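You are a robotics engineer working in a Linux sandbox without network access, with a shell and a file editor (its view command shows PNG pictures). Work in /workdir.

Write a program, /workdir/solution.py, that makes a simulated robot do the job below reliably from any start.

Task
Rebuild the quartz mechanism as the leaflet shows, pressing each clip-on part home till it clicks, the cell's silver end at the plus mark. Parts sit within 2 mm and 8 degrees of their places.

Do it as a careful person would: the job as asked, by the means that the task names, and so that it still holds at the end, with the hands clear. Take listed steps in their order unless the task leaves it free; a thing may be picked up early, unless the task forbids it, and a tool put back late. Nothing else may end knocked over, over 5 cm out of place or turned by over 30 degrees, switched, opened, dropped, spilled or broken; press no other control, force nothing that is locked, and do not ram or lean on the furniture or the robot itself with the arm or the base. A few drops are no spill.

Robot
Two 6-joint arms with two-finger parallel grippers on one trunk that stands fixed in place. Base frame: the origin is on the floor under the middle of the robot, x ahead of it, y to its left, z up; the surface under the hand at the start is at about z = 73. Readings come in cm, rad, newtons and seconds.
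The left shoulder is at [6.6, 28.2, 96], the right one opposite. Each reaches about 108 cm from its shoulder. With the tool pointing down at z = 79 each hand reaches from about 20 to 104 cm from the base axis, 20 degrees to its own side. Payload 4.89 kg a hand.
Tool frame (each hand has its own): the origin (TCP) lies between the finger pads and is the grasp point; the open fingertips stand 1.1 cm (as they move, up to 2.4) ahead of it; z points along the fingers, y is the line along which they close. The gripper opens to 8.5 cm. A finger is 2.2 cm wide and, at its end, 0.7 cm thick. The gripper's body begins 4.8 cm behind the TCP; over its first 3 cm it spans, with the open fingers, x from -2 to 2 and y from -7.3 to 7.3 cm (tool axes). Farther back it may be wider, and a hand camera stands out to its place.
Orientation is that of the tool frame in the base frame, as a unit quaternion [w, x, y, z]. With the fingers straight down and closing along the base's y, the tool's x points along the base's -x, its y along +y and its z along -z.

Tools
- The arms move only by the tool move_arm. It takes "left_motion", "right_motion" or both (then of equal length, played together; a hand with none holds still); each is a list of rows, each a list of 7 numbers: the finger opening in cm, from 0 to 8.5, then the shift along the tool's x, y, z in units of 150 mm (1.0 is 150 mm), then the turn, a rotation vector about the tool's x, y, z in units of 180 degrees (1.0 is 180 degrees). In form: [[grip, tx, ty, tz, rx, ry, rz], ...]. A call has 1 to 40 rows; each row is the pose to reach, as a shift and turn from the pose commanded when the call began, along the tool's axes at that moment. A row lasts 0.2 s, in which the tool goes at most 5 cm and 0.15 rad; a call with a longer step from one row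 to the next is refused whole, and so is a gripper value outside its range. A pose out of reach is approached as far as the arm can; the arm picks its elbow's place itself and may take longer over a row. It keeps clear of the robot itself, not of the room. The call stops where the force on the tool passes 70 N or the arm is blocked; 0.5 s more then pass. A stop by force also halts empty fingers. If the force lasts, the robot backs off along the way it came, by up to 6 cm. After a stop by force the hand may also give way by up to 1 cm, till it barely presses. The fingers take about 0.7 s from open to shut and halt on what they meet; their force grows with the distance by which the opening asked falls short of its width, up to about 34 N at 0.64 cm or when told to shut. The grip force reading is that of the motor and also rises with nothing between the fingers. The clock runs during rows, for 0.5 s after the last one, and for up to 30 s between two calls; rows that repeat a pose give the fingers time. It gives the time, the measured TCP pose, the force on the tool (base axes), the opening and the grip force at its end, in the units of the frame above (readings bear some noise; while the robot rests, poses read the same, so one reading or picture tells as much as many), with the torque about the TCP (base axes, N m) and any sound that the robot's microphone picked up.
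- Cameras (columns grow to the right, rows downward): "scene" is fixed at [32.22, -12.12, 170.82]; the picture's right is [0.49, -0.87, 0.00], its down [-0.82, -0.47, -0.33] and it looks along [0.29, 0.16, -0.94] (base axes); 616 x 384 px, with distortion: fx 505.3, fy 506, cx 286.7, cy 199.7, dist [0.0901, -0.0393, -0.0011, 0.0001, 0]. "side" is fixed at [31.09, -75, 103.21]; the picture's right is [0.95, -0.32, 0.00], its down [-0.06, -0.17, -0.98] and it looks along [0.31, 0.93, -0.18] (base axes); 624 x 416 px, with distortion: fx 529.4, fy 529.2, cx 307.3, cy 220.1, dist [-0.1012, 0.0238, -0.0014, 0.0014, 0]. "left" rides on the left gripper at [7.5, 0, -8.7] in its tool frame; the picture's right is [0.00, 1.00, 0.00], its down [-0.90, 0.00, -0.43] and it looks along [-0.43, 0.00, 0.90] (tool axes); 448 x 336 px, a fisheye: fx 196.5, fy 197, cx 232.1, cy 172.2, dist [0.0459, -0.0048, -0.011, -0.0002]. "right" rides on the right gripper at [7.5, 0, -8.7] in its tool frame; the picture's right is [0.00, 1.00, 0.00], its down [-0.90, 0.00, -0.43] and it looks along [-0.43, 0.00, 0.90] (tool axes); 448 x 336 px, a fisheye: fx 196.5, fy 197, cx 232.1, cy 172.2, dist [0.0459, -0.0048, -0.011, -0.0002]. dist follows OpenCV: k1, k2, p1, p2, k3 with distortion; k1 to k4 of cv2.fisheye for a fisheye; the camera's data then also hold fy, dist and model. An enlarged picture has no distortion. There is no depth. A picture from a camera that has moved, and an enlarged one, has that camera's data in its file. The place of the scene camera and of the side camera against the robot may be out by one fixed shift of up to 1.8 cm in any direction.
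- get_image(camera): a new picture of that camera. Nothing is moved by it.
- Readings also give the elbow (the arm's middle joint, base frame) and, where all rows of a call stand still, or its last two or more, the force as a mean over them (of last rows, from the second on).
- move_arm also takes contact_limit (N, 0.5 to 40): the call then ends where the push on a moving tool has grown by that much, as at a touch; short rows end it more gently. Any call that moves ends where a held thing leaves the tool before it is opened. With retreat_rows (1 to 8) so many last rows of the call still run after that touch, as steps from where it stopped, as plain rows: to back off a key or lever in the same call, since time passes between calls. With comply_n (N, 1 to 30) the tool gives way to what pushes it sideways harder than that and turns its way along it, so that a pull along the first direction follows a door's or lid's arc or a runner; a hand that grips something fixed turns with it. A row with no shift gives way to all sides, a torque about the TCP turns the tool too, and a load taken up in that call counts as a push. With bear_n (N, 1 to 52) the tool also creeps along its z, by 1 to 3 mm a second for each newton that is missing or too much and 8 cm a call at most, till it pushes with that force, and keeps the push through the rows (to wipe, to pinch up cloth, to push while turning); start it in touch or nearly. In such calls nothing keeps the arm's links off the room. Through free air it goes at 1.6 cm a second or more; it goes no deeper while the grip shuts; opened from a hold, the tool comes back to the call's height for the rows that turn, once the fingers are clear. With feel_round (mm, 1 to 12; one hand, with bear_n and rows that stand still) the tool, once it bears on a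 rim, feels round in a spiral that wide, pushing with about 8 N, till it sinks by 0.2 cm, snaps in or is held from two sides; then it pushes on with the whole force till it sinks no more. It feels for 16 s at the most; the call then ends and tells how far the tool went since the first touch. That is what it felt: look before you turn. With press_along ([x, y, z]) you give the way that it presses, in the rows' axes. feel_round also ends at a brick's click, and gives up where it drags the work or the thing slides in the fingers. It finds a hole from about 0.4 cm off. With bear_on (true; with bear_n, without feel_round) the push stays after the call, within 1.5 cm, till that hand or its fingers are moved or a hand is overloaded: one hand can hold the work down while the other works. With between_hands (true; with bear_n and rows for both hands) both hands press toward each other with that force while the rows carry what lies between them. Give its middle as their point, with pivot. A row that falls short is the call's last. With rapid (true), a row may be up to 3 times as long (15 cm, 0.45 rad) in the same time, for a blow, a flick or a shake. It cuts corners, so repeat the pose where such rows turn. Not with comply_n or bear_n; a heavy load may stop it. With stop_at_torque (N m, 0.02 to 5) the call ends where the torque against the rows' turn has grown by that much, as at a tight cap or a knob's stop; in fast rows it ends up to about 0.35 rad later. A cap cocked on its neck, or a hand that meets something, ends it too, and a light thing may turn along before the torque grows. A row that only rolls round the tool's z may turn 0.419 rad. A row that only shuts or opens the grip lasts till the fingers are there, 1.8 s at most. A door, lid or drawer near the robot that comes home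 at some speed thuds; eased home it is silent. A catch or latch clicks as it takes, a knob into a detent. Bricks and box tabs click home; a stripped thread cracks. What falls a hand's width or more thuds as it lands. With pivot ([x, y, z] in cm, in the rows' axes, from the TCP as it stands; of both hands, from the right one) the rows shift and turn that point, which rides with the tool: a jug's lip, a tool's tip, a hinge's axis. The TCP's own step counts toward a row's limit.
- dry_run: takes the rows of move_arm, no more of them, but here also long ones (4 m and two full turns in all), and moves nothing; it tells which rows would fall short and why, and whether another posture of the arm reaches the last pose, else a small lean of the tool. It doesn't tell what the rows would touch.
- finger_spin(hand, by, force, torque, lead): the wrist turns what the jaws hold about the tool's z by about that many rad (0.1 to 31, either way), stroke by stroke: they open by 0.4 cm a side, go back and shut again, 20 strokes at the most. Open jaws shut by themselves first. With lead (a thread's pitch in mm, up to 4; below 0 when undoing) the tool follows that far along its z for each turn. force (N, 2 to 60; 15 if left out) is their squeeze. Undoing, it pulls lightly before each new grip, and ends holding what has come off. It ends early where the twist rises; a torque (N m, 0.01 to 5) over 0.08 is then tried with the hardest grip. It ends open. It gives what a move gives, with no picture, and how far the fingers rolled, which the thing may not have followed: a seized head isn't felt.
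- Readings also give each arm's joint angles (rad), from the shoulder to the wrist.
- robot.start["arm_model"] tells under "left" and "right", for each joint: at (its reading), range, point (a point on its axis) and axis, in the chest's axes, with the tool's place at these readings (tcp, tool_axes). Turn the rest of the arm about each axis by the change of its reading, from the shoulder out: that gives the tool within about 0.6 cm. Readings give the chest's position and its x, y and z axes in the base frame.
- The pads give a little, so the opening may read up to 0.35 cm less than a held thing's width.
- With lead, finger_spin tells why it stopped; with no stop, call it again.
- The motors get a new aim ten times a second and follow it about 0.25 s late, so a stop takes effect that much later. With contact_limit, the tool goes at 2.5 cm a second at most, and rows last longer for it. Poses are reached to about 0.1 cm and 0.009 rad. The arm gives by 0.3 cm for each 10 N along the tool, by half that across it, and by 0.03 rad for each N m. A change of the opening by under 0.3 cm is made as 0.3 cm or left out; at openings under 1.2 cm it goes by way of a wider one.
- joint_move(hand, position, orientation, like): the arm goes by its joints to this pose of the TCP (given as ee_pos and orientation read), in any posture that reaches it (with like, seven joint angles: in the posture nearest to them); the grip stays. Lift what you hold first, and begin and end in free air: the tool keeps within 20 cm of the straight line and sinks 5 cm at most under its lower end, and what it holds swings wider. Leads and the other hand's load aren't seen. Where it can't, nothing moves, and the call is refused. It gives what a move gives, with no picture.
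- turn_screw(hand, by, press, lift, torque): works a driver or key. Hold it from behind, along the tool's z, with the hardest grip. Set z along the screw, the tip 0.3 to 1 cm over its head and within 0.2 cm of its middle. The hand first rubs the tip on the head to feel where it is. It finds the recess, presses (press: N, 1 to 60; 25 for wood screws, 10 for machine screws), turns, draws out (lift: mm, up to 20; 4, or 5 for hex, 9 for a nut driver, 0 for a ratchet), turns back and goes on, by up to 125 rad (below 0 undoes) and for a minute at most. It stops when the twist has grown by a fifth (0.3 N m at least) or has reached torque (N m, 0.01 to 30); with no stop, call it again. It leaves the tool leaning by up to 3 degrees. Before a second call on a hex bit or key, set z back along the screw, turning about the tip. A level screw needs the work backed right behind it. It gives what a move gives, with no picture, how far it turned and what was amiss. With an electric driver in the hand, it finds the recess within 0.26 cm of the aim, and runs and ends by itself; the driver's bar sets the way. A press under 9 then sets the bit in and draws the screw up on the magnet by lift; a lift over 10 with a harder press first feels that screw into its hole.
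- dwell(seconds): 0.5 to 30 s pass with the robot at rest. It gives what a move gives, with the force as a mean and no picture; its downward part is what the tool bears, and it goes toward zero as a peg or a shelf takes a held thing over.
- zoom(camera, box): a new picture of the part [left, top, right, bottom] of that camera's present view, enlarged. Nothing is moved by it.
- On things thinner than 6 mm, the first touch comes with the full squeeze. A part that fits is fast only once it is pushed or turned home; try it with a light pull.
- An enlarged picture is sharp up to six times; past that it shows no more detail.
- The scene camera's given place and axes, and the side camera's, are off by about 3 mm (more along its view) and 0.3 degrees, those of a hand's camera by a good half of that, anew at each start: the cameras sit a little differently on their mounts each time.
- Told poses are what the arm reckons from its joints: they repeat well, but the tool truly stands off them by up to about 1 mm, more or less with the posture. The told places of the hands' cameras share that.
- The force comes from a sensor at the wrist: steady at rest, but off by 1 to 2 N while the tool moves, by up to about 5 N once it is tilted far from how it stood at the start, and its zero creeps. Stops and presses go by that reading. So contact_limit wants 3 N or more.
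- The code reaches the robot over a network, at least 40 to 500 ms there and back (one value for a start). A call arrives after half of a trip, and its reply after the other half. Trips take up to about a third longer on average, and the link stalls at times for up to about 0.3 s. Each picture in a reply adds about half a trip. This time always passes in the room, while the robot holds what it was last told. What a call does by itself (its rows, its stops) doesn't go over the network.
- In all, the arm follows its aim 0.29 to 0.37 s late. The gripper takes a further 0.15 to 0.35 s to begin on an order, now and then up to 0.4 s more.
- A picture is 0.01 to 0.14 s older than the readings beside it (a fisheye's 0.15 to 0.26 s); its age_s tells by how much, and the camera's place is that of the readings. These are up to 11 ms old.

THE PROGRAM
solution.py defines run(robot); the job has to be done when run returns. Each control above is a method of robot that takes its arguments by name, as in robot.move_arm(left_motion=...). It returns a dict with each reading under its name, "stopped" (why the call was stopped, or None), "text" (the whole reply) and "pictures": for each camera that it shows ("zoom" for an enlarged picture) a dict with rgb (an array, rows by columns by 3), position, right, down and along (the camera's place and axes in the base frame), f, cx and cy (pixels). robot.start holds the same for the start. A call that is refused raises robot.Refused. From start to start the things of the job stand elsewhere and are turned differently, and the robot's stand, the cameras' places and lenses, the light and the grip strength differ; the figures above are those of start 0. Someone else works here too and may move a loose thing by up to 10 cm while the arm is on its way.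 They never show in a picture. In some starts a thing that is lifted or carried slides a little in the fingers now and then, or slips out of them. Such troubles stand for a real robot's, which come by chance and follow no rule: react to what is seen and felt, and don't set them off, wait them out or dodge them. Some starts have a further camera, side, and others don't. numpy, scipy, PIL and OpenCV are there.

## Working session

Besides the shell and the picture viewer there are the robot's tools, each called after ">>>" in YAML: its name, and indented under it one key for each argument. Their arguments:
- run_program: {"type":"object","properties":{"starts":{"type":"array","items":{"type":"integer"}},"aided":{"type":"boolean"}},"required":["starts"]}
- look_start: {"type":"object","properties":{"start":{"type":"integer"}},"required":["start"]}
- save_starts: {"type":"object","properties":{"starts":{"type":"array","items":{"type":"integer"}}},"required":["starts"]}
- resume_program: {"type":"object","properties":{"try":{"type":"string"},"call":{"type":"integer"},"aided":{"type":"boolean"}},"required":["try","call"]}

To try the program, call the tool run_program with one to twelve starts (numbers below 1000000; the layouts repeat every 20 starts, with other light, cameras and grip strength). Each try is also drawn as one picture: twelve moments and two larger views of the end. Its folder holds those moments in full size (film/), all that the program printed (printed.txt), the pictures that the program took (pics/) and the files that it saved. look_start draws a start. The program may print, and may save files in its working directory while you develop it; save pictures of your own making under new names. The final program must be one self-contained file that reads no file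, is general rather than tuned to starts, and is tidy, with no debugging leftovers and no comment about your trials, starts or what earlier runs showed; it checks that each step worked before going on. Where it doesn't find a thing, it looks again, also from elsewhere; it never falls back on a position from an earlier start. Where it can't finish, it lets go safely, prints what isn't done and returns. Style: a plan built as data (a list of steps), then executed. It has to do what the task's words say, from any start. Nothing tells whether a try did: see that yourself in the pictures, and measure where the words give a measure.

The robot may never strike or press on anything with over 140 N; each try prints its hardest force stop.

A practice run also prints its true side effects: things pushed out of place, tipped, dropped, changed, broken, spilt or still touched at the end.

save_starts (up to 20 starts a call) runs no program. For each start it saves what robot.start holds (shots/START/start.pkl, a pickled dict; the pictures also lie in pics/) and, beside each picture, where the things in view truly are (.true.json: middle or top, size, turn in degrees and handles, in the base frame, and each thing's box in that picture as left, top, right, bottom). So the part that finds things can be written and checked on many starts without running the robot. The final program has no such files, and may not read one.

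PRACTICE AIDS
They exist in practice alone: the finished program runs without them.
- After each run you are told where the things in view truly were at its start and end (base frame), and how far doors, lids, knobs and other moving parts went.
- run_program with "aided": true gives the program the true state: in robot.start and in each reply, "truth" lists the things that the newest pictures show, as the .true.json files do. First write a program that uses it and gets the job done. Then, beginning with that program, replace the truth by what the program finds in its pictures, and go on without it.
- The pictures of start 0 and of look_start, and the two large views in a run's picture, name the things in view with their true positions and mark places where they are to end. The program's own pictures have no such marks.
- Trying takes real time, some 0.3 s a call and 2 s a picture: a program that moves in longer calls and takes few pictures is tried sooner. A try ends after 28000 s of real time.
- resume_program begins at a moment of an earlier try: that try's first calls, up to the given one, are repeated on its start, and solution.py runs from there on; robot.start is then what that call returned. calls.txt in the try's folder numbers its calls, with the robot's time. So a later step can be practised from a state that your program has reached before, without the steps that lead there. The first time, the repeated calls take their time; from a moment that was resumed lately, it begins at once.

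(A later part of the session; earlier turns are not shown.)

```bash
cd /workdir && cat rl.py && cat dev/main.py && tail -30 runs/043_start61/log.txt | cut -c1-220
```

```text
"""rl.py RUN: the recovery lines of logs"""
import sys,glob,re
for d in sorted(glob.glob(f'/workdir/runs/{sys.argv[1]}*'),key=lambda d:int(d.split('start')[1])):
    print(d.split('/')[-1]); n=0
    for l in open(d+'/log.txt'):
        m=re.match(r' c(\d+)',l); n=m[1] if m else n
        if re.match(r'!!!!|\s+(LOCATE|GRASP|LAY|PLACES)|\w*Error|  File',l) and (len(sys.argv)<3 or any(a in l for a in sys.argv[2:])):
            print(f' c{n}',re.sub(r'\s+',' ',l.strip().replace('!!!! ','!').replace('usual True','U').replace('usual False','').replace('grounded True','G').replace('grounded False','').replace('erects True','E').replace('erects False',''))[:175])

# ======== development wrapper
import resource as _res, time as _time, pickle as _pickle, sys as _sys, traceback as _tb
from PIL import Image as _Image
_LOG, _OUT = [], open('log.txt', 'w', buffering=1)
_print0, _T0 = print, _time.time()
def _log(*a): _print0(*a, file=_OUT)
def print(*a): _print0(*a); _log('!!!!', *a)
class Traced:
    def __init__(s, robot):
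        s._r = robot; s.start = robot.start; s.Refused = robot.Refused; s.n = 0; s.t = 0; s.truth = None
    def __getattr__(s, name):
        f = getattr(s._r, name)
        def call(**kw):
            rep = f(**kw); s.n += 1; s.truth = rep.get('truth'); s.truth = s.truth.get('things') if isinstance(s.truth, dict) else s.truth
            if name == 'move_arm':
                side = 'left' if 'left_motion' in kw else 'right'; s.t = rep['clock']
                rows = kw.get(side + '_motion'); opt = ' '.join(f'{k[:3]}{v}' for k, v in kw.items() if 'motion' not in k)
                extra = [l[:l.find(';')] if l.startswith('stopped') else l for l in rep['text'].splitlines() if not l.startswith(('left', 'right', 'clock', 'chest')) and l.strip()]
                _log(f" c{s.n} t{rep['clock']:.0f} {side[0]} n{len(rows)} g{rows[-1][0]:.2f} {opt} -> {rep[side+'_ee_pos']} gap {rep[side+'_finger_gap']} F {rep.get(side+'_mean force', rep[side+'_contact_force'])}", ' | '.join(extra)[:260])
            elif 'heard' in rep['text'].lower(): _log(' c%d' % s.n, name, 'HEARD', rep['text'][-200:])
            return rep
        return call
_fit0, _count = fit, [0]
def _overlay(v, items, shades=(), scale=2):
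    im = cv2.resize((255 * (v.rgb / 255.) ** 0.7).astype(np.uint8), None, fx=scale, fy=scale, interpolation=cv2.INTER_CUBIC)
    for k, (shape, T) in enumerate(items):
        E = v.outline(shape, T, shades, 3)
        if not len(E): continue
        uv = np.round((v.trace(E, T)[0] + .5) * scale - .5).astype(int); im[uv[:, 1], uv[:, 0]] = im[uv[:, 1], uv[:, 0] + 1] = (0, 255, 0)
    return im[::-1, ::-1]
def _name(shape):
    return 'housing' if shape is HOUSING else next((k for k, v in SHAPES.items() if v is shape), 'other')
_FITS = []
def fit(shape, T, views, play, shades=(), **kw):
    out = _fit0(shape, T, views, play, shades, **kw); _count[0] += 1
    F = kw.get('frame', T); d = untwist(inv(F) @ out.pose @ inv(T) @ F); dp = F[:3, :3].T @ (out.pose[:3, 3] - T[:3, 3])
    if re.search(r'likeness|locate', _sys._getframe(1).f_code.co_qualname): return out
    _log(f"   fit{_count[0]} {_name(shape)} {_sys._getframe(1).f_code.co_qualname.split('.')[1]} pic{[getattr(v,'n','?') for v in views]} sup {out.support:.2f} at {out.pose[:3,3].round(3)} yaw {np.degrees(yaw_of(out.pose)):.1f} d {dp.round(2)} r {np.degrees(d[3:]).round(1)}")
    _FITS.append((_count[0], shape if _name(shape) == 'other' else _name(shape), out.pose, [v.n for v in views], [(_name(s), P) for s, P in shades if _name(s) != 'other']))
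    return out
_look0 = Hand.look
def _look(self, *a, **k):
    v = _look0(self, *a, **k); v.n = self.robot.n
    _LOG.append(dict(n=v.n, side=self.side, at=self.at, gap=self.gap, camera=v.camera, f=v.f, c=v.centre, row=v.finger_row))
    return v
Hand.look = _look
_find0 = TablePlan.find
def _find(self, mark, count=1):
    fs = _find0(self, mark, count); f = fs[0]; _log('   find', next((k for k, v in MARKS.items() if v is mark), 'board'), round(f.support, 2), f.pose[:3, 3].round(1), round(np.degrees(yaw_of(f.pose)))); return fs
_lik0 = Scene.likeliest
def _lik(self, name, plan):
    f = _lik0(self, name, plan); _log('   LIKELIEST', name, round(f.support, 2), None if f.pose is None else f.pose[:3, 3].round(1)); return f
Scene.likeliest = _lik
_hc0 = hole_contrast
def hole_contrast(v, T):
    c = _hc0(v, T); _log('   HOLE', round(c, 2)); return c
TablePlan.find = _find
_held0 = Scene.measure_held
def _held(self, name, hand, held, view):
    f = _held0(self, name, hand, held, view); out = f.pose; _log('   HELD', name, out[:3, 3].round(3), 'change', (out - held)[:3, 3].round(3), 'tilt', np.degrees(np.arcsin(out[:2, 2])).round(1), 'sup', round(f.support, 2), 'pic', view.n)
    for t in hand.robot.truth or []:
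        if t['name'] == name: _log('   TRUE', t['centre'], t['tilt'], 'inhand', carry(inv(hand.at), t['centre']).round(2), 'seen', carry(out, (0, 0, t['size'][2] / 2)).round(2))
    return f
Scene.measure_held = _held
_seated0 = Workshop.seated_hand
def _seated(self, name, housing):
    out = _seated0(self, name, housing); _log('   HOME', out[:3, 3].round(3)); return out
Workshop.seated_hand = _seated
_locate0 = locate
def locate(name, views, around, changes, hints):
    t0 = _time.process_time(); f = _locate0(name, views, around, changes, hints); T = f.pose; c = carry(T, ball_of(name)[0])
    t = next((t for t in _ROBOT[0].truth or [] if t['name'] == name), None)
    _log('   LOCATE', name, 'pics', [v.n for v in views], 'around', around.round(1), 'sup', round(f.support, 2), 'share', round(float(changes.share(cloud_of(name, T))), 2), 'at', c.round(2), 'tilt', round(np.degrees(np.arccos(T[2, 2].clip(-1, 1)))), 'TRUE', t and (t['centre'], t['tilt']), f'{_time.process_time() - t0:.0f}s')
    _FITS.append((-views[0].n, name, T, [v.n for v in views], [])); _save()
    return f
_places0 = Changes.places
def _places(self, size, near):
    out = _places0(self, size, near); _log('   PLACES pic', self.view.n, [list(map(float, p[:2].round(1))) for p in out], 'near', near.round(1)); cv2.imwrite(f'chg{self.view.n}.png', np.uint8(255 * self.image)); return out
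Changes.places = _places
_choose0 = choose_grasp
def choose_grasp(name, T, others, hand, failed):
    t0 = _time.process_time(); g = _choose0(name, T, others, hand, failed)
    _log('   GRASP', name, g and f'merit {g.merit:.2f} w {g.width:.2f} op {g.opening:.2f} usual {g.usual} grounded {g.grounded} erects {g.erects} at {g.pose[:3, 3].round(2)} head {np.degrees(yaw_of(g.pose)):.0f} pitch {np.degrees(np.arcsin(-g.pose[2, 0])):.0f} roll {np.degrees(np.arcsin(g.pose[2, 1])):.0f} lay {laying(name, g.held, g.width).cost:.2f}', f'{_time.process_time() - t0:.0f}s')
    return g
_lay0 = Workshop.lay_down
def _lay(self, name):
    cost, L, propped = laying(name, self.held, self.grasp.width); P = L @ self.held
    _log(f'   LAY {name} cost {cost:.2f} {"PROP" * propped} pitch {np.degrees(np.arcsin(-L[2, 0])):.0f} roll {np.degrees(np.arcsin(L[2, 1])):.0f} tilt {np.degrees(np.arccos(P[2, 2].clip(-1, 1))):.0f} drop {cloud_of(name, P)[:, 2].min():.2f}'); _lay0(self, name)
    _log('   LAY at', self.astray.round(2), 'head', round(np.degrees(yaw_of(self.hand.at))))
Workshop.lay_down = _lay
_drag0 = choose_drag
def choose_drag(name, T, others, hand):
    d = _drag0(name, T, others, hand); _log('   GRASP drag', name, d and (d[0][:3, 3].round(1), round(np.degrees(yaw_of(d[0]))), round(np.degrees(np.arcsin(-d[0][2, 0]))), d[1].round(1))); return d
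_ROBOT = []
def _state(shop):
    return dict(n=shop.hands[0].robot.n, scene=shop.scene.__dict__, hands=[{k: v for k, v in h.__dict__.items() if k != 'robot'} for h in shop.hands], hand=shop.hands.index(shop.hand) if shop.hand else None,
                rest={k: tuple(v) if isinstance(v, Grasp) else [tuple(g) for g in v] if k == 'failed' else v for k, v in shop.__dict__.items() if k not in ('hands', 'scene', 'hand', 'backing', 'before')},
                before=shop.before and (shop.hands.index(shop.before[0]), shop.before[1], {k: v for k, v in shop.before[2].__dict__.items() if k not in ('shades', 'maps')}))
def _save():
    _pickle.dump(_LOG, open('views.pkl', 'wb'))
    _pickle.dump([(i, s if isinstance(s, str) else 'other', P, n, sh) for i, s, P, n, sh in _FITS], open('fits.pkl', 'wb'))
def _wrap(action):
    f = getattr(Workshop, action)
    def g(self, subject=None):
        if _sys._getframe(1).f_code.co_name == 'attempt':
            r = self.hands[0].robot; _log(f'== {action} {subject} c{r.n} t{r.t:.0f}', f'rss {_res.getrusage(0).ru_maxrss >> 10} real {_time.time() - _T0:.0f}' if action == 'take' else '')
            if action == 'take': _pickle.dump(_state(self), open(f'ck{r.n}.pkl', 'wb')); _save()
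        return f(self, subject)
    setattr(Workshop, action, g)
for _a in {s.action for s in make_plan()} | {'recover', 'put_back'}: _wrap(_a)
np.set_printoptions(suppress=True)
_run0, _init0, _plan0 = run, Workshop.__init__, make_plan
def run(robot):
    global make_plan
    robot = Traced(robot); _ROBOT.append(robot)
    if RESUME:
        st = _pickle.load(open(RESUME, 'rb')); robot.n = st['n']
        def init(self, robot):
            self.hands = [Hand.__new__(Hand) for _ in range(2)]; self.scene = Scene(); self.scene.__dict__.update(st['scene']); self.__dict__.update(st['rest']); self.backing = None
            for h, d in zip(self.hands, st['hands']): h.__dict__.update(d); h.robot = robot
            self.hand = None if st['hand'] is None else self.hands[st['hand']]
            self.grasp = self.grasp and Grasp(*self.grasp); self.failed = [Grasp(*g) for g in self.failed]; self.before = None
            if st['before']:
                v = View.__new__(View); v.__dict__.update(st['before'][2], shades=[], maps={}); self.before = self.hands[st['before'][0]], st['before'][1], v
        Workshop.__init__ = init
        make_plan = lambda: [s for s in _plan0()[3:] if s.subject not in st['scene']['placed']]
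    try: _run0(robot)
    except Exception: _log(_tb.format_exc()); raise
    finally: _save(); _print0('sim time', robot.t, 'cpu', round(_time.process_time()))
RESUME = None
!!!! recover (circuit card): the right arm fell short
== take circuit card c138 t293 rss 310 real 364
 c139 t294 r n13 g8.50  -> [41.12, -24.84, 79.04] gap 8.48 F [-0.5, 2.4, 2.4] 
!!!! take (circuit card): the right arm fell short
== recover circuit card c139 t294 
 c140 t295 r n5 g8.50  -> [41.12, -24.84, 79.04] gap 8.48 F [-0.2, 2.5, 2.4] 
!!!! recover (circuit card): the right arm fell short
== take circuit card c140 t295 rss 310 real 365
 c141 t297 r n13 g8.50  -> [41.12, -24.84, 79.04] gap 8.48 F [0.0, 2.5, 2.3] 
!!!! take (circuit card): the right arm fell short
== recover circuit card c141 t297 
 c142 t298 r n5 g8.50  -> [41.12, -24.84, 79.04] gap 8.48 F [-0.2, 2.6, 2.4] 
!!!! recover (circuit card): the right arm fell short
== take circuit card c142 t298 rss 310 real 367
 c143 t299 r n13 g8.50  -> [41.12, -24.84, 79.04] gap 8.48 F [-0.3, 2.5, 2.7] 
!!!! take (circuit card): the right arm fell short
== recover circuit card c143 t299 
 c144 t300 r n5 g8.50  -> [41.12, -24.84, 79.04] gap 8.48 F [-0.4, 2.9, 2.4] 
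!!!! recover (circuit card): the right arm fell short
== take circuit card c144 t300 rss 310 real 369
 c145 t302 r n13 g8.50  -> [41.12, -24.84, 79.04] gap 8.48 F [-0.5, 2.3, 2.2] 
!!!! take (circuit card): the right arm fell short
== recover circuit card c145 t302 
 c146 t303 r n5 g8.50  -> [41.12, -24.84, 79.04] gap 8.48 F [-0.3, 2.7, 2.4] 
!!!! recover (circuit card): the right arm fell short
== put_back circuit card c146 t303 
== clear_hands circuit card c146 t303 
 c147 t304 r n7 g8.50  -> [41.12, -24.84, 79.04] gap 8.48 F [-0.3, 2.5, 2.5] 
!!!! clear_hands (circuit card): the right arm fell short
!!!! Not fitted: circuit card, white gear, yellow gear, blue gear, green gear, red gear, bridge plate, silver contact, gold contact, smoky cover, hanger plate, setting wheel, red cell
```

```bash
cd /workdir && awk '/== take circuit/{f=1} f' runs/043_start61/log.txt | head -70 | cut -c1-220; tail -12 runs/043_start61/calls.txt | cut -c1-300
```

```text
== take circuit card c98 t190 rss 310 real 262
 c99 t195 r n12 g8.50  -> [52.98, -6.66, 109.0] gap 8.51 F [-0.29, -0.38, 0.4] 
 c101 t199 r n15 g3.00  -> [52.18, -18.42, 80.6] gap 3.05 F [0.17, 0.03, 0.67] 
   fit129 other measure_in_slot pic[102] sup 0.53 at [ 52.027 -16.259  74.014] yaw -83.4 d [0.   0.   0.01] r [-0.   0.   0.1]
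   fit130 other measure_in_slot pic[102] sup 0.62 at [ 52.031 -16.258  74.016] yaw -83.4 d [ 0.   -0.01  0.02] r [-0.   0.   0.1]
   fit131 other measure_in_slot pic[102] sup 0.69 at [ 52.016 -16.264  73.987] yaw -83.3 d [ 0.01 -0.01 -0.01] r [0.  0.  0.1]
 c103 t202 r n1 g1.17  -> [52.29, -18.41, 80.6] gap 1.12 F [-0.1, 0.1, 1.1] 
 c104 t204 r n5 g1.17 con4.0 -> [52.28, -18.41, 78.62] gap 1.12 F [0.4, 0.4, 0.0] 
 c105 t206 r n3 g1.17  -> [52.27, -18.41, 78.62] gap 1.12 F [0.13, 0.56, 0.29] 
 c106 t207 r n3 g1.17 con4.0 -> [52.28, -18.41, 77.38] gap 1.12 F [-0.2, 0.6, 0.8] 
 c107 t209 r n2 g1.17  -> [52.29, -18.42, 77.27] gap 1.12 F [0.0, -0.1, 0.9] 
 c108 t211 r n2 g0.00  -> [52.29, -18.42, 77.27] gap 0.17 F [-0.07, 0.14, 0.97] 
 c109 t212 r n3 g0.00  -> [52.26, -18.31, 79.76] gap 0.17 F [-0.3, 0.2, 0.4] 
== examine circuit card c109 t212 
   HOME [54.772  1.229 77.753]
 c110 t216 r n15 g0.00  -> [41.78, -2.7, 83.4] gap 0.0 F [0.01, 0.14, 0.56] stopped in row 15 (right hand): the held thing left the tool
!!!! examine (circuit card): stopped in row 15 (right hand): the held thing left the tool; the commanded pose is now the measured one
== recover circuit card c110 t216 
 c111 t218 r n2 g0.65  -> [41.79, -2.72, 83.39] gap 0.59 F [0.33, -0.55, 0.47] 
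 c112 t220 r n4 g0.65  -> [41.79, -2.7, 84.42] gap 0.59 F [-0.3, 0.3, 0.0] 
== take circuit card c112 t220 rss 310 real 288
 c113 t224 r n15 g8.50  -> [53.06, -6.76, 109.0] gap 8.51 F [-0.26, -0.06, 0.62] 
   PLACES pic 114 [[43.1, -1.7], [51.9, -16.2], [43.8, 2.4]] near [41.7 -0.5 81.1]
 c115 t228 r n11 g8.50  -> [43.08, -1.76, 82.8] gap 8.51 F [-0.28, 0.04, 0.63] 
 c117 t232 r n12 g8.50  -> [43.09, -1.72, 82.81] gap 8.51 F [-0.41, 0.03, 0.66] 
 c119 t236 r n12 g8.50  -> [43.1, -1.71, 82.8] gap 8.51 F [-0.28, 0.11, 0.62] 
   LOCATE circuit card pics [116, 118, 120] around [43.1 -1.7 74.2] sup 0.97 share 1.0 at [43.3  -1.48 73.03] tilt 77 TRUE None 16s
   GRASP circuit card merit 2.51 w 3.80 op 4.70 usual False grounded False erects False at [42.54 -1.42 75.66] head -4 pitch -29 roll 0 lay 0.19 0s
 c121 t258 r n21 g8.50  -> [39.76, -1.21, 80.6] gap 8.51 F [-0.2, 2.2, 2.2] 
 c122 t260 r n1 g4.70  -> [39.77, -1.2, 80.62] gap 4.73 F [0.08, 2.26, 2.54] 
 c123 t263 r n10 g4.70 con4.0 -> [41.87, -1.34, 76.8] gap 4.73 F [-0.3, 2.2, 2.0] 
 c124 t265 r n3 g4.70  -> [41.87, -1.34, 76.81] gap 4.73 F [-0.41, 2.21, 2.12] 
 c125 t266 r n3 g4.70 con4.0 -> [42.55, -1.38, 75.63] gap 4.73 F [-0.2, 2.3, 2.5] 
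 c126 t268 r n2 g0.00  -> [42.55, -1.39, 75.64] gap 3.81 F [-0.3, 2.2, 2.36] 
 c127 t270 r n3 g0.00  -> [42.54, -1.46, 78.2] gap 3.81 F [0.1, 2.0, 2.3] 
   LAY circuit card cost 0.21 PROP pitch 36 roll 0 tilt 12 drop 0.03
 c128 t277 r n29 g0.00  -> [43.16, -22.23, 83.47] gap 3.81 F [0.3, 2.5, 2.2] 
 c129 t279 r n6 g0.00  -> [43.25, -24.66, 77.84] gap 3.81 F [0.0, 2.7, 3.1] 
 c130 t281 r n3 g0.00  -> [43.27, -24.66, 76.47] gap 3.81 F [0.06, 2.32, 3.05] 
 c131 t282 r n2 g0.00 con3.0 -> [43.27, -24.67, 75.65] gap 3.81 F [-0.2, 2.5, 3.2] 
 c132 t284 r n2 g5.01  -> [43.26, -24.67, 75.64] gap 5.01 F [-0.23, 2.55, 3.21] 
 c133 t286 r n7 g5.01  -> [41.21, -24.85, 78.65] gap 5.01 F [-0.2, 2.9, 2.2] 
!!!! take (circuit card): the right arm fell short
== recover circuit card c133 t286 
 c134 t288 r n6 g5.01  -> [41.12, -24.84, 79.03] gap 5.01 F [-0.3, 2.7, 2.5] 
!!!! recover (circuit card): the right arm fell short
== take circuit card c134 t288 rss 310 real 359
 c135 t289 r n13 g8.50  -> [41.12, -24.84, 79.04] gap 8.48 F [-0.5, 2.5, 2.5] 
!!!! take (circuit card): the right arm fell short
== recover circuit card c135 t289 
 c136 t291 r n5 g8.50  -> [41.12, -24.84, 79.04] gap 8.48 F [-0.3, 2.4, 2.4] 
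!!!! recover (circuit card): the right arm fell short
== take circuit card c136 t291 rss 310 real 361
 c137 t292 r n13 g8.50  -> [41.12, -24.84, 79.04] gap 8.48 F [-0.6, 2.5, 2.6] 
!!!! take (circuit card): the right arm fell short
== recover circuit card c137 t292 
 c138 t293 r n5 g8.50  -> [41.12, -24.84, 79.04] gap 8.48 F [-0.3, 2.4, 2.3] 
!!!! recover (circuit card): the right arm fell short
== take circuit card c138 t293 rss 310 real 364
 c139 t294 r n13 g8.50  -> [41.12, -24.84, 79.04] gap 8.48 F [-0.5, 2.4, 2.4] 
!!!! take (circuit card): the right arm fell short
== recover circuit card c139 t294 
 c140 t295 r n5 g8.50  -> [41.12, -24.84, 79.04] gap 8.48 F [-0.2, 2.5, 2.4] 
!!!! recover (circuit card): the right arm fell short
== take circuit card c140 t295 rss 310 real 365
 c141 t297 r n13 g8.50  -> [41.12, -24.84, 79.04] gap 8.48 F [0.0, 2.5, 2.3] 
!!!! take (circuit card): the right arm fell short
== recover circuit card c141 t297 
 c142 t298 r n5 g8.50  -> [41.12, -24.84, 79.04] gap 8.48 F [-0.2, 2.6, 2.4] 
!!!! recover (circuit card): the right arm fell short
136 290.6 s move_arm
137 291.8 s move_arm
138 293.0 s move_arm
139 294.2 s move_arm
140 295.4 s move_arm
141 296.7 s move_arm
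142 297.9 s move_arm
143 299.1 s move_arm
144 300.4 s move_arm
145 301.6 s move_arm
146 302.9 s move_arm
147 304.1 s move_arm
```

```bash
cd /workdir && awk '/== take white/{f=1} f' runs/043_start75/log.txt | head -70 | cut -c1-200
```

```text
== take white gear c120 t210 rss 316 real 281
 c121 t215 r n16 g8.50  -> [45.23, 3.7, 109.03] gap 8.47 F [0.4, -0.21, -0.35] 
 c123 t218 r n11 g3.00  -> [36.34, 4.7, 80.61] gap 3.05 F [0.74, 0.45, -0.23] 
   fit140 white gear measure pic[124] sup 0.57 at [36.25   4.721 75.009] yaw 0.1 d [ 0.01 -0.01 -0.04] r [0.  0.  0.1]
   fit141 white gear measure pic[124] sup 0.58 at [36.25   4.721 75.009] yaw 0.1 d [ 0.02  0.   -0.04] r [ 0.   0.  -1.7]
   fit142 white gear measure pic[124] sup 0.58 at [36.251  4.721 75.008] yaw 9.1 d [ 0.   -0.02 -0.04] r [0.  0.  1.9]
 c125 t220 r n2 g1.56  -> [36.29, 4.76, 80.6] gap 1.55 F [-0.1, -0.3, -0.1] 
 c126 t222 r n3 g1.56  -> [36.29, 4.75, 79.3] gap 1.55 F [0.55, 0.44, -0.22] 
 c127 t223 r n3 g1.56 con4.0 -> [36.22, 4.67, 77.99] gap 1.55 F [0.5, 0.9, -0.4] 
 c128 t225 r n2 g0.00  -> [36.28, 4.78, 77.98] gap 0.55 F [0.24, 0.19, -0.11] 
 c129 t227 l n5 g0.00  -> [40.82, 23.25, 92.86] gap 0.0 F [-0.9, 0.2, -0.6] 
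 c130 t229 l n8 g0.00  -> [40.77, 14.7, 78.6] gap 0.0 F [-0.3, 0.7, -0.2] 
 c131 t231 l n4 g0.00 con4.0 -> [40.83, 14.65, 77.36] gap 0.0 F [-0.1, 0.1, 0.6] stopped in row 4 (left hand): the force on the tool changed by as much as was asked
 c132 t233 l n7 g0.00  -> [40.86, 14.69, 77.18] gap 0.0 F [-4.65, -0.57, 27.35] 
 c133 t237 r n13 g0.00  -> [35.17, 3.34, 78.13] gap 0.55 F [14.8, 26.9, -0.3] 
!!!! take (white gear): the right arm fell short
== recover white gear c133 t237 
 c134 t238 l n5 g0.00  -> [40.8, 23.27, 90.77] gap 0.0 F [-0.1, -0.8, -0.6] 
 c135 t242 l n12 g0.00  -> [42.09, 41.97, 102.99] gap 0.0 F [-0.5, -0.4, -0.3] 
 c136 t244 r n2 g0.95  -> [34.67, 2.63, 78.02] gap 1.0 F [1.01, 0.84, -0.13] 
 c137 t246 r n6 g0.95  -> [34.72, 2.73, 83.25] gap 1.0 F [0.5, 0.5, -1.4] 
== take white gear c137 t246 rss 316 real 322
 c138 t249 r n12 g8.50  -> [45.35, 3.76, 109.04] gap 8.53 F [0.53, 0.45, -0.16] 
   PLACES pic 139 [[38.8, 1.9], [34.8, 2.1], [39.4, 12.3]] near [36.3  4.7 75.6]
 c140 t252 r n11 g8.50  -> [38.8, 1.91, 82.79] gap 8.53 F [1.02, -0.44, -0.27] 
 c142 t256 r n12 g8.50  -> [38.81, 1.91, 82.78] gap 8.53 F [1.24, -0.11, 0.26] 
 c144 t260 r n12 g8.50  -> [38.81, 1.9, 82.81] gap 8.53 F [1.36, 0.35, 0.25] 
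   LOCATE white gear pics [141, 143, 145] around [38.8  1.9 74.2] sup 0.37 share 1.0 at [40.4   1.16 74.3 ] tilt 90 TRUE None 7s
 c146 t271 r n18 g8.50  -> [34.78, 2.06, 82.8] gap 8.53 F [0.68, 0.23, -0.11] 
 c148 t275 r n12 g8.50  -> [34.77, 2.06, 82.82] gap 8.53 F [0.53, -0.18, 0.56] 
 c150 t279 r n12 g8.50  -> [34.76, 2.07, 82.8] gap 8.53 F [0.68, 0.25, 0.24] 
   LOCATE white gear pics [147, 149, 151] around [34.8  2.1 74.2] sup 0.51 share 0.96 at [34.7   2.46 75.67] tilt 2 TRUE None 6s
   GRASP white gear merit 3.31 w 0.56 op 1.46 usual True grounded False erects False at [34.79  2.46 77.91] head 86 pitch 0 roll 2 lay 0.50 0s
 c152 t290 r n20 g8.50  -> [34.94, 2.47, 80.57] gap 8.53 F [1.0, 0.3, 0.2] 
 c153 t292 r n1 g1.46  -> [34.92, 2.47, 80.6] gap 1.45 F [0.93, 0.31, 0.25] 
 c154 t293 r n3 g1.46  -> [34.91, 2.46, 79.23] gap 1.45 F [1.2, 0.32, -0.79] 
 c155 t295 r n3 g1.46 con4.0 -> [34.78, 2.45, 77.89] gap 1.45 F [0.9, 0.6, -0.6] 
 c156 t296 r n2 g0.00  -> [34.77, 2.45, 77.9] gap 0.55 F [0.66, 0.26, 0.34] 
 c157 t298 r n3 g0.00  -> [34.75, 2.44, 80.4] gap 0.55 F [0.6, 0.1, -1.5] 
== examine white gear c157 t298 
   HOME [52.791  4.426 77.778]
 c158 t301 r n12 g0.00  -> [39.78, 2.4, 83.38] gap 0.53 F [0.5, 0.17, -0.15] 
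   fit479 white gear measure_held pic[159] sup 0.69 at [39.779  2.398 80.367] yaw -84.4 d [0.01 0.   0.  ] r [0.  0.3 0.1]
   fit480 white gear measure_held pic[159] sup 0.63 at [39.642  2.506 80.441] yaw -84.4 d [ 0.02 -0.    0.07] r [-0.   1.2  0.1]
   fit481 white gear measure_held pic[159] sup 0.68 at [39.773  2.402 80.388] yaw -84.5 d [0.01 0.   0.02] r [ 0.   0.5 -0. ]
   HELD white gear [ 0.013  0.    -3.013] change [0.007 0.    0.001] tilt [ 0.3 -0. ] sup 0.69 pic 159
== line_up white gear c159 t301 
   HOME [52.807  4.414 77.777]
 c160 t305 r n13 g0.00  -> [52.85, 4.6, 80.78] gap 0.53 F [-3.3, 0.66, 21.31] 
!!!! line_up (white gear): the right arm fell short
== recover white gear c160 t305 
 c161 t307 r n5 g0.00  -> [52.86, 4.46, 82.37] gap 0.53 F [1.1, -0.4, -1.5] 
!!!! recover (white gear): the right arm fell short
== take white gear c161 t307 rss 316 real 392
== examine white gear c161 t307 
   HOME [52.807  4.414 77.777]
 c162 t310 r n11 g0.00  -> [39.83, 1.43, 83.47] gap 0.53 F [0.39, 0.49, -0.09] 
   fit482 white gear measure_held pic[163] sup 0.54 at [39.875  1.408 80.458] yaw -79.2 d [0.01 0.   0.  ] r [ 0.   0.  -0.2]
   fit483 white gear measure_held pic[163] sup 0.71 at [39.876  1.389 80.666] yaw -72.3 d [ 0.08 -0.01  0.18] r [-0.9  2.2  0.6]
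   fit484 white gear measure_held pic[163] sup 0.68 at [39.939  1.353 80.487] yaw -80.2 d [ 0.01  0.   -0.  ] r [-0.1 -0.7 -0.5]
   HELD white gear [-0.088 -0.005 -2.804] change [-0.101 -0.005  0.209] tilt [14.5  1. ] sup 0.71 pic 163
== line_up white gear c163 t310 
   HOME [53.292  4.077 77.5  ]
 c164 t315 r n12 g0.00  -> [53.22, 4.23, 80.92] gap 0.53 F [-9.08, -2.44, 31.49] 
!!!! line_up (white gear): the right arm fell short
== recover white gear c164 t315 
 c165 t316 r n4 g0.00  -> [53.25, 4.1, 81.99] gap 0.53 F [0.9, -0.3, -0.6] 
!!!! recover (white gear): the right arm fell short
== take white gear c165 t316 rss 316 real 407
== examine white gear c165 t316 
```

```bash
cd /workdir && cat src/g_seeing.py
```

```text
# ---------------------------------------------------------------- where everything is

SEEN, SURE = 0.4, 0.55


def hole_contrast(view, cover):
    """How much the place of the cover's hole differs, all round, from the plastic beside it."""
    rings = np.array([[ring_edge(*COVER_HOLE, r, 2.05, r * np.pi / 8)[:, :3] for r in radii]
                      for radii in ((0.08, 0.14, 0.2), (0.39, 0.45, 0.51))])
    contrasts = []
    for shift in product((-0.08, 0, 0.08), (-0.08, 0, 0.08), [0]):
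        inner, outer = (np.log(view.sample(pixels).mean(axis=0) + 4)
                        for pixels in view.project(carry(cover, rings + shift)))
        contrasts.append(np.percentile(norm(inner - outer, axis=1), 30))
    return max(contrasts)


class Changes:
    """What differs between two views from the same place."""

    def __init__(self, before, after):
        pixels = np.dstack(np.meshgrid(*map(np.arange, after.size)))
        old = np.log(before.sample(before.project(after.on_level(pixels, np.array([0, 0, TABLE + 1])))).clip(0) + 12)
        new = np.log(after.smooth + 12)
        new -= cv2.medianBlur(cv2.resize(new - old, (16, 16), interpolation=cv2.INTER_AREA), 5).mean(axis=(0, 1))
        beyond = np.maximum(new - cv2.dilate(old, np.ones((3, 3))), cv2.erode(old, np.ones((3, 3))) - new)
        self.view, self.image = after, np.clip((norm(beyond.clip(0), axis=2) - 0.05) / 0.15, 0, 1)
        self.image[pixels[..., 1] > after.finger_row] = 0

    def forget(self, points):
        """Makes less of the change where these points are seen."""
        hull = cv2.convexHull(np.round(self.view.project(points)).astype(np.int32))
        region = cv2.dilate(cv2.fillConvexPoly(np.zeros_like(self.image), hull, 1), np.ones((7, 7)))
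        self.image *= 1 - 0.8 * region

    def share(self, points):
        """The share of these points that are seen changed."""
        column, row = np.round(self.view.project(points).clip(0, self.view.size - 1)).astype(int).T
        return cv2.dilate(self.image, np.ones((3, 3)))[row, column].mean()

    def places(self, size, near):
        """The places where most has changed over a stretch of this size; nearness to a point counts too."""
        view, found = self.view, []
        scale = view.f / (view.eye[2] - TABLE)
        plan = view.on_level(np.dstack(np.meshgrid(*map(np.arange, view.size))), np.array([0, 0, TABLE + 1.2]))
        score = cv2.GaussianBlur(self.image, (0, 0), 0.6 * size * scale) / (1 + (norm(plan - near, axis=2) / 20) ** 2)
        while len(found) < 3 and score.max() > 0.02:
            found.append(plan[np.unravel_index(score.argmax(), score.shape)])
            score[norm(plan - found[-1], axis=2) < 1.5 * size + 1] = 0
        return found


def red_end(view, cell):
    """How much redder the cell is at its minus end than at its plus end."""
    ends = np.array([lattice((x - 0.3, x + 0.3), (0, 0), (0.72, 0.72), step=0.1) for x in (-1.9, 1.9)])
    minus, plus = np.log(view.sample(view.project(carry(cell, ends))).mean(axis=1).clip(0) + 4) @ (1, -1, 0)
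    return minus - plus


TELLTALES = {"smoky cover": hole_contrast, "red cell": red_end}


def at_rest(name, T):
    """The pose, tipped onto the side of the part's hull that lies under its middle."""
    points = cloud_of(name, T)
    middle, sides = points.mean(axis=0), ConvexHull(points).equations
    under = sides[np.argmax(sides[:, 2] / (sides[:, :3] @ middle + sides[:, 3]))]
    return plumbed(T, -under[:3], middle)


def locate(name, views, around, changes, hints):
    """The pose of a part that may lie any way up, about a place in plan or at one of the hinted poses."""
    shape, (middle, size) = ALL_ROUND[name], ball_of(name)
    rough, fine = ([view.shrunk(min(pixels * norm(view.eye - around) / view.f / size, 1)) for view in views]
                   for pixels in (24, 60))

    def refine(T, pictures):
        return fit(shape, T, pictures, [0.5] * 3 + [0.3] * 3, reaches=(4, 3, 3, 2, 2, 1.5), frame=T @ twist(middle))

    def evidence(found, pictures):
        T, points = found.pose, cloud_of(name, found.pose)
        seen = sum(len(apart(view.outline(shape, T, spacing=2), carry(inv(T), view.eye), size / 12))
                   for view in pictures)
        likely = (0.5 + changes.share(points)) * (1.1 if T[2, 2] > 0.95 else 1) * (points[:, 2].min() > TABLE - 0.5)
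        return max(found.support - 0.35, 0.01) * seen * likely

    span, starts = np.arange(-1, 1, size / (16 + 8 * size)) * (1 + size / 2), []
    for low in (TABLE, TABLE + 2.3):
        places = np.array(list(product(around[0] + span, around[1] + span, np.arange(low, low + 2.3, size / 12))))
        count = 8000 if PARTS[name].teeth is None else 1200
        starts += [start.pose for start in search_all_round(shape, middle, size, rough, places, count)[:40]]
    starts += [T for T in hints if norm(carry(T, middle)[:2] - around[:2]) < 1 + size]
    likely = sorted((refine(T, rough) for T in starts), key=lambda found: -evidence(found, rough))
    flips = [about(middle, np.pi * axis) for axis in np.vstack([np.zeros(3), np.eye(3)])]
    free = [refine(refine(found.pose @ flip, rough).pose, fine) for found in likely[:8] for flip in flips]
    resting = [fit(shape, at_rest(name, T), fine, [0.5] * 3 + [0, 0, 0.3], frame=twist(carry(T, middle)))
               for T, support in free if support > best_of(free).support - 0.35]
    T, support = max(free + [Fit(T, support + 0.05) for T, support in resting], key=lambda found: evidence(found, fine))
    if name in ("hanger plate", "smoky cover") and T[2, 2] < 0:
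        T = T @ flips[2]
    if name in TELLTALES:
        T = max((T, T @ flips[3]), key=lambda P: sum(TELLTALES[name](view, P) for view in views))
    return Fit(T, support)


class Scene:
    """The poses of the things, and the ways to measure them in pictures."""

    def __init__(self):
        self.where, self.placed, self.in_vain = {}, [], []
        self.board_of = {name: board for board, names in BOARDS.items() for name in names}

    def seat(self, name):
        return self.where["housing"] @ PARTS[name].seat

    def middle(self, name):
        return carry(self.where[name], (0, 0, 0.6))

    def on_bench(self, point):
        """Whether a point lies well within the bench's top."""
        place = carry(inv(self.where["housing"]), point)[:2]
        return ((place > BENCH.min(axis=0) + 8) & (place < BENCH.max(axis=0) - 8)).all()

    def built(self):
        """What stands in the housing and may hide something."""
        return [(SHAPES[name], self.seat(name)) for name in self.placed if name != "smoky cover"]

    def obstacles(self, *left_out):
        """Points on all that stands on the bench."""
        return np.vstack([cloud(SHAPES[name], T) for name, T in self.where.items()
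                          if name not in (*left_out, "leaflet")])

    def surroundings(self, name):
        """Points on the table and on all other things: close together near a part, sparser farther off."""
        middle, size = ball_of(name)
        x, y, _ = carry(self.where[name], middle)
        found = []
        for step, reach in ((0.12, size + 2.5), (0.8, 25)):
            table = lattice((x - reach, x + reach), (y - reach, y + reach), (TABLE, TABLE), step=step)
            points = np.vstack([table, *(surface(SHAPES[other], T, 0.8 if other == "leaflet" else step)
                                         for other, T in self.where.items() if other != name)])
            points = points[norm(points[:, :2] - (x, y), axis=1) < reach]
            found.append(points[np.unique(np.round(1.5 * points / step), axis=0, return_index=True)[1]])
        return np.vstack(found)

    def leaflet(self):
        return cloud(SHAPES["leaflet"], self.where["leaflet"], 0.8)

    def set_board(self, board, T):
        self.where[board] = T
        for name, home in self.board_of.items():
            if home == board:
                self.where[name] = T @ pose(*BOARDS[board][name])

    def read_plan(self, plan):
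        """Finds all that is still to be fitted. Gives the names of what it does not find."""
        for name in ("housing", "leaflet"):
            if name not in self.where:
                found = plan.find(MARKS[name])[0]
                if found.support < 0.35:
                    return [name]
                height = TABLE + FLOOR_HEIGHT * (name == "housing")
                self.where[name] = pose(*found.pose[:2, 3], height, yaw_of(found.pose))
        plan.keep_to(BENCH, self.where["housing"])
        plan.erase([JIG[0].outline, oblong(-1.5, 1.5, 4, 7.9 if "hanger plate" in self.placed else 5.9)],
                   self.where["housing"])
        plan.erase([oblong(-25, 25, 0, 40)], self.where["leaflet"])
        missing = []
        for board in BOARDS:
            names = [name for name, home in self.board_of.items() if home == board]
            mark = board_mark(board, names)
            if mark.patches:
                found = plan.find(mark)[0]
                if found.support > 0.3:
                    self.set_board(board, found.pose)
                elif board not in self.where:
                    missing.append(board)
                    continue
            slots = [SLOTS[name][0].outline + BOARDS[board][name][:2] for name in names if name in SLOTS]
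            plan.erase([outline for _, outline in mark.patches] + slots, self.where[board])
        for name in dict.fromkeys([*LOOSE, *PARTS]):
            if name not in self.placed and name not in self.board_of:
                found = self.likeliest(name, plan)
                if found.support < 0.12:
                    missing.append(name)
                    self.where.pop(name, None)
                else:
                    self.where[name] = found.pose
                    if name == "smoky cover":
                        self.where[name] = min(self.rests(name), key=lambda T: T[2, 3])
                    plan.erase([outline for _, outline in MARKS[name].patches], found.pose)
        return missing

    def likeliest(self, name, plan):
        """Where a loose part matches best by tint and by outline; places tried in vain count less."""
        found = [Fit(None, 0.0)]
        for T, score in plan.find(MARKS[name], 4) if name in MARKS else []:
            if score > 0.2:
                score *= plan.likeness(SHAPES[name], T) * 0.7 ** self.times_in_vain(name, T[:2, 3])
                found.append(Fit(T, score))
        return best_of(found)

    def doubt(self, name):
        """A part was not found where it was thought to be."""
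        at = self.where[name][:2, 3]
        if name in MARKS and self.times_in_vain(name, at):
            self.board_of.pop(name, None)
        self.in_vain.append((name, at))

    def times_in_vain(self, name, at):
        return sum(other == name and norm(place - at) < 1.5 for other, place in self.in_vain)

    def rests(self, name):
        """The ways in which a part may lie about where it was last seen."""
        T = self.where[name]
        if name in self.board_of or T[2, 3] > TABLE and self.inside("housing", T, 0, JIG[1]):
            return [T]
        T, edge, heights = pose(*T[:2, 3], TABLE, yaw_of(T)), 2.8 if name == "red cell" else 1.2, {0.0}
        for other in (*BOARDS, "smoky cover"):
            if other in self.where and other not in (name, *self.placed) and self.inside(other, T, edge):
                feet = [self.where[other]] if other in BOARDS else self.rests(other)
                heights |= {foot[2, 3] - TABLE + SHAPES[other][0].z1 for foot in feet}
                heights -= {0.0} if self.inside(other, T, -edge) else set()
        for board, places in BOARDS.items():
            if name in places and norm(carry(self.where[board], places[name])[:2] - T[:2, 3]) < 1.5:
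                heights.add(places[name][2])
        rests = [pose(z=height) @ T for height in heights]
        if name == "red cell" and len(heights) > 1:
            rests += [T @ twist((0, 0, 0.55), (0, lean, 0)) for lean in (-0.22, 0.22)]
        return rests

    def settled(self, name, T, views):
        """The pose, moved along the line of sight onto the top that the part all but touches."""
        lowest = min(cloud_of(name, T), key=lambda point: point[2])
        blocks = [("housing", JIG[0]), ("housing", JIG[1]), *((board, SHAPES[board][0]) for board in BOARDS)]
        tops = [self.where[other][2, 3] + block.z1 for other, block in blocks
                if self.inside(other, twist(lowest), 0.3, block)]
        gap = min(lowest[2] - np.array([TABLE, *tops]), key=abs)
        sight = np.mean([view.eye for view in views], axis=0) - lowest
        return twist(-gap * sight / sight[2]) @ T if abs(gap) < 0.4 else T

    def way_off_cover(self, name):
        """The way that leads a loose part off the loose cover; zero if the two are apart."""
        cover, T = "smoky cover", self.where[name]
        loose = set(self.where) - {*self.placed, *self.board_of}
        if name != cover and {name, cover} <= loose and self.inside(cover, T, radius_of(name)):
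            return unit((T - self.where[cover])[:3, 3] * (1, 1, 0))
        return np.zeros(3)

    def inside(self, other, T, margin, block=None):
        half = (block or SHAPES[other][0]).outline.max(axis=0)
        return (np.abs(carry(inv(self.where[other]), T[:3, 3])[:2]) < half + margin).all()

    def measure(self, name, view):
        """Measures a part where it waits. Tells whether it is there."""
        shape, before = SHAPES[name], self.where[name]
        if name in SLOTS:
            found = self.measure_in_slot(name, view)
        else:
            play = [0.3, 0.3, 0.06, 0.002, 0.03 if name == "red cell" else 0.002, 0.1]
            for radius, widest in ((1.0, 8), (2.5, 20)):
                turns = [0] if PARTS[name].teeth is not None else np.radians(range(-widest, widest + 1, 4))
                starts = [P @ pose(yaw=turn) for T in self.rests(name) for P in phases(name, T) for turn in turns]
                found = best_of(fit(shape, start.pose, [view], play)
                                for start in search(shape, starts, view, radius)[:3])
                if found.support > SURE:
                    break
        if found.support < (SEEN if name in self.board_of else SURE):
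            return False
        T = found.pose
        if name == "smoky cover":
            T = max((T, T @ pose(yaw=np.pi)), key=lambda P: hole_contrast(view, P))
        if name in self.board_of:
            board, turn = self.board_of[name], wrap(yaw_of(T) - yaw_of(before)) * (radius_of(name) > 1.8)
            self.set_board(board, pose(*T[:2, 3], 0, turn) @ pose(*-before[:2, 3]) @ self.where[board])
        self.where[name] = T
        return True

    def measure_in_slot(self, name, view):
        """A thin part leans in its slot. Gives the pose in which it would stand upright there."""
        plate, axis = SHAPES[name][0], np.array([1, 0, 0] if name == "circuit card" else [0, 1, 0])
        starts = [self.where[name] @ pose(yaw=turn) for turn in np.radians([-4, 0, 4])]
        shapes = [[*SLOTS[name], Turned(plate, about((0, 0, 0.33), axis * lean))] for lean in (-0.09, 0, 0.09)]
        return best_of(fit(shape, search(shape, starts, view, 0.9)[0].pose, [view], [0.3, 0.3, 0.04, 0, 0, 0.05])
                       for shape in shapes)

    def measure_held(self, name, hand, held, view):
        """Fits a part in the hand's frame; it may have slid since it was last seen there."""
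        shape, pads = SHAPES[name], hand.at @ pose(z=0.2 - tip_depth(hand.gap))
        starts, roll, spin, enough = [hand.at @ held], 0.003, 0.05 if PARTS[name].teeth else 0.01, 0.85
        if PARTS[name].teeth is not None:
            starts = [search(shape, phases(name, starts[0]), view, 0.25)[0].pose]
        elif "contact" in name:
            starts = [starts[0] @ about((0, 0, 1.55), (0, turn, 0)) for turn in (-0.08, -0.04, 0, 0.04, 0.08)]
            shape, roll, enough = CONTACT_FOOT, 0.03, SEEN
        near = best_of(fit(shape, T, [view], [0.1, 0.05, 0.03, roll, 0.02, spin], frame=pads) for T in starts)
        if near.support > enough:
            return Fit(inv(hand.at) @ near.pose, near.support)
        swivels = name == "bridge plate"
        slides = product((0, -0.25, -0.5), (-12, -6, 0, 6, 12), (-8, -4, 0, 4, 8) if swivels else [0])
        starts = [P for down, pitch, turn in slides for P in phases(
            name, pads @ twist((0, 0, down), np.radians([0, pitch, turn])) @ inv(pads) @ near.pose)]
        play = [0.3, 0.05, 0.3, 0.03 if swivels else roll, 0.15, 0.1 if swivels else spin]
        slid = best_of(fit(shape, start.pose, [view], play, prior=near.pose, frame=pads)
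                       for start in search(shape, starts, view, 0.6)[:2])
        found = slid if slid.support > near.support + 0.15 else near
        return Fit(inv(hand.at) @ found.pose, found.support)

    def measure_housing(self, views, shades=()):
        """Measures the housing on its jig, looking farther if it is not where it was."""
        before, shades = self.where["housing"], [*self.built(), *shades]
        for radius, turns in ((0.35, [0]), (1.2, range(-8, 9, 2))):
            start = search(HOUSING, [before @ pose(yaw=np.radians(turn)) for turn in turns], views[0], radius, shades)
            found = fit(HOUSING, start[0].pose, views, [0.1, 0.1, 0.05, 0.002, 0.002, 0.01], shades,
                        reaches=(8, 6, 4, 3, 2, 2))
            if found.support > SEEN:
                self.where["housing"] = pose(*found.pose[:2, 3], TABLE + FLOOR_HEIGHT, yaw_of(found.pose))
                return pose(*found.pose[:3, 3], yaw_of(found.pose))
        raise Trouble("the housing is not to be seen")

    def is_seated(self, name, view):
        shape, seat = SHAPES[name], self.seat(name)
        shades = [*self.built(), (HOUSING, self.where["housing"])]
        start = search(shape, phases(name, seat), view, 0.15, shades)[0].pose
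        found = fit(shape, start, [view], [0.1, 0.1, 0.05, 0.01, 0.01, 0.05], shades)
        return found.support > SEEN - 0.1 and norm(found.pose[:3, 3] - seat[:3, 3]) < 0.3
```

```bash
cd /workdir && ls runs | tr '\n' ' ' | cut -c1-3000; echo; grep -E "^ c|==|!!!!" runs/034*/log.txt | head -40 | cut -c1-170
```

```text
002_start0 003_start0 004_start0 005_start0 006_start0 007_start0 008_start0 009_start0 010_start0 011_start0 012_start0 013_start0 014_start0 015_start0 016_start0 017_start0 018_start0 019_start0 020_start0 021_start0 022_start0 023_start0 024_start0 024_start1 024_start2 024_start3 024_start4 024_start5 024_start6 024_start7 024_start8 024_start9 025_start0 025_start1 025_start2 025_start3 025_start5 026_start0 026_start1 026_start10 026_start2 026_start3 026_start4 026_start6 026_start7 026_start8 026_start9 027_start11 027_start12 027_start13 027_start14 027_start15 027_start16 027_start17 027_start18 027_start19 027_start4 028_start17 029_start17 030_start11 030_start12 030_start17 031_start20 031_start21 031_start22 031_start23 031_start25 031_start26 031_start27 031_start28 031_start29 031_start30 031_start33 031_start35 032_start11 032_start12 032_start17 032_start23 032_start25 032_start26 032_start28 032_start35 033_start23 033_start28 033_start35 034_start35 035_start1 035_start4 036_start1 037_start0 037_start1 037_start10 037_start14 037_start16 037_start2 037_start4 037_start6 037_start7 037_start8 038_start35 038_start43 038_start45 038_start53 038_start55 039_start0 039_start1 039_start2 039_start4 039_start6 041_start0 041_start4 042_start0 042_start2 042_start4 042_start6 043_start60 043_start61 043_start62 043_start63 043_start64 043_start65 043_start66 043_start67 043_start68 043_start69 043_start73 043_start75 

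== take white gear c113 t0
 c114 t200 r n10 g3.00  -> [36.31, 4.64, 80.67] gap 3.04 F [-0.21, 0.5, -0.05] 
 c116 t202 r n1 g1.56  -> [36.32, 4.75, 80.59] gap 1.51 F [-0.2, 0.2, 0.1] 
 c117 t203 r n3 g1.56  -> [36.36, 4.77, 79.18] gap 1.51 F [-0.37, 0.36, 0.3] 
 c118 t205 r n3 g1.56 con4.0 -> [36.34, 4.75, 77.89] gap 1.51 F [-0.3, 0.4, -0.1] 
 c119 t206 r n2 g0.00  -> [36.34, 4.75, 77.89] gap 0.55 F [-0.21, 0.38, 0.13] 
 c120 t208 l n5 g0.00  -> [40.67, 23.28, 92.78] gap 0.0 F [-0.4, 0.0, 0.5] 
 c121 t211 l n8 g0.00  -> [40.62, 14.73, 78.5] gap 0.0 F [-1.9, 0.8, 0.5] 
 c122 t213 l n4 g0.00 con4.0 -> [40.72, 14.7, 77.36] gap 0.0 F [-1.3, -0.1, 1.9] stopped in row 4 (left hand): the force on the tool changed by as much as was asked
 c123 t214 l n3 g0.00  -> [40.71, 14.68, 77.31] gap 0.0 F [-2.13, -0.05, 6.56] 
 c124 t216 l n3 g0.00  -> [40.73, 14.69, 77.23] gap 0.0 F [-3.05, -0.42, 12.4] 
 c125 t217 l n3 g0.00  -> [40.74, 14.7, 77.21] gap 0.0 F [-4.12, -0.72, 19.42] 
 c126 t218 l n3 g0.00  -> [40.76, 14.7, 77.19] gap 0.0 F [-5.08, 1.11, 28.43] 
 c127 t220 l n3 g0.00  -> [40.78, 14.69, 77.18] gap 0.0 F [-5.91, 1.63, 35.27] 
 c128 t221 r n3 g0.00  -> [36.3, 4.76, 77.91] gap 0.55 F [2.7, -0.13, -0.06] 
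 c129 t223 r n3 g0.00  -> [36.22, 4.79, 77.9] gap 0.55 F [4.11, 2.91, -0.02] 
 c130 t224 r n3 g0.00  -> [36.13, 4.81, 77.88] gap 0.55 F [4.07, 3.22, 0.02] 
 c131 t226 r n3 g0.00  -> [36.03, 4.82, 77.91] gap 0.55 F [5.51, 5.75, 0.01] 
 c132 t227 r n3 g0.00  -> [35.89, 4.82, 77.93] gap 0.55 F [6.41, 5.38, -0.14] 
 c133 t229 r n3 g0.00  -> [35.78, 4.83, 77.97] gap 0.55 F [5.37, 5.76, -0.25] 
 c134 t230 r n3 g0.00  -> [35.73, 4.82, 77.96] gap 0.55 F [5.63, 5.42, -0.19] 
 c135 t232 r n3 g0.00  -> [35.58, 4.81, 77.96] gap 0.55 F [6.86, 6.58, -0.07] 
 c136 t233 r n3 g0.00  -> [35.47, 4.84, 78.03] gap 0.55 F [7.23, 7.41, -0.15] 
 c137 t234 r n3 g0.00  -> [35.38, 4.83, 78.02] gap 0.55 F [7.11, 6.83, 0.01] 
 c138 t236 r n3 g0.00  -> [34.98, 4.54, 77.95] gap 0.55 F [4.72, 5.44, -0.1] 
 c139 t238 r n3 g0.00  -> [34.84, 4.54, 77.96] gap 0.55 F [-0.12, 0.31, -0.17] 
```

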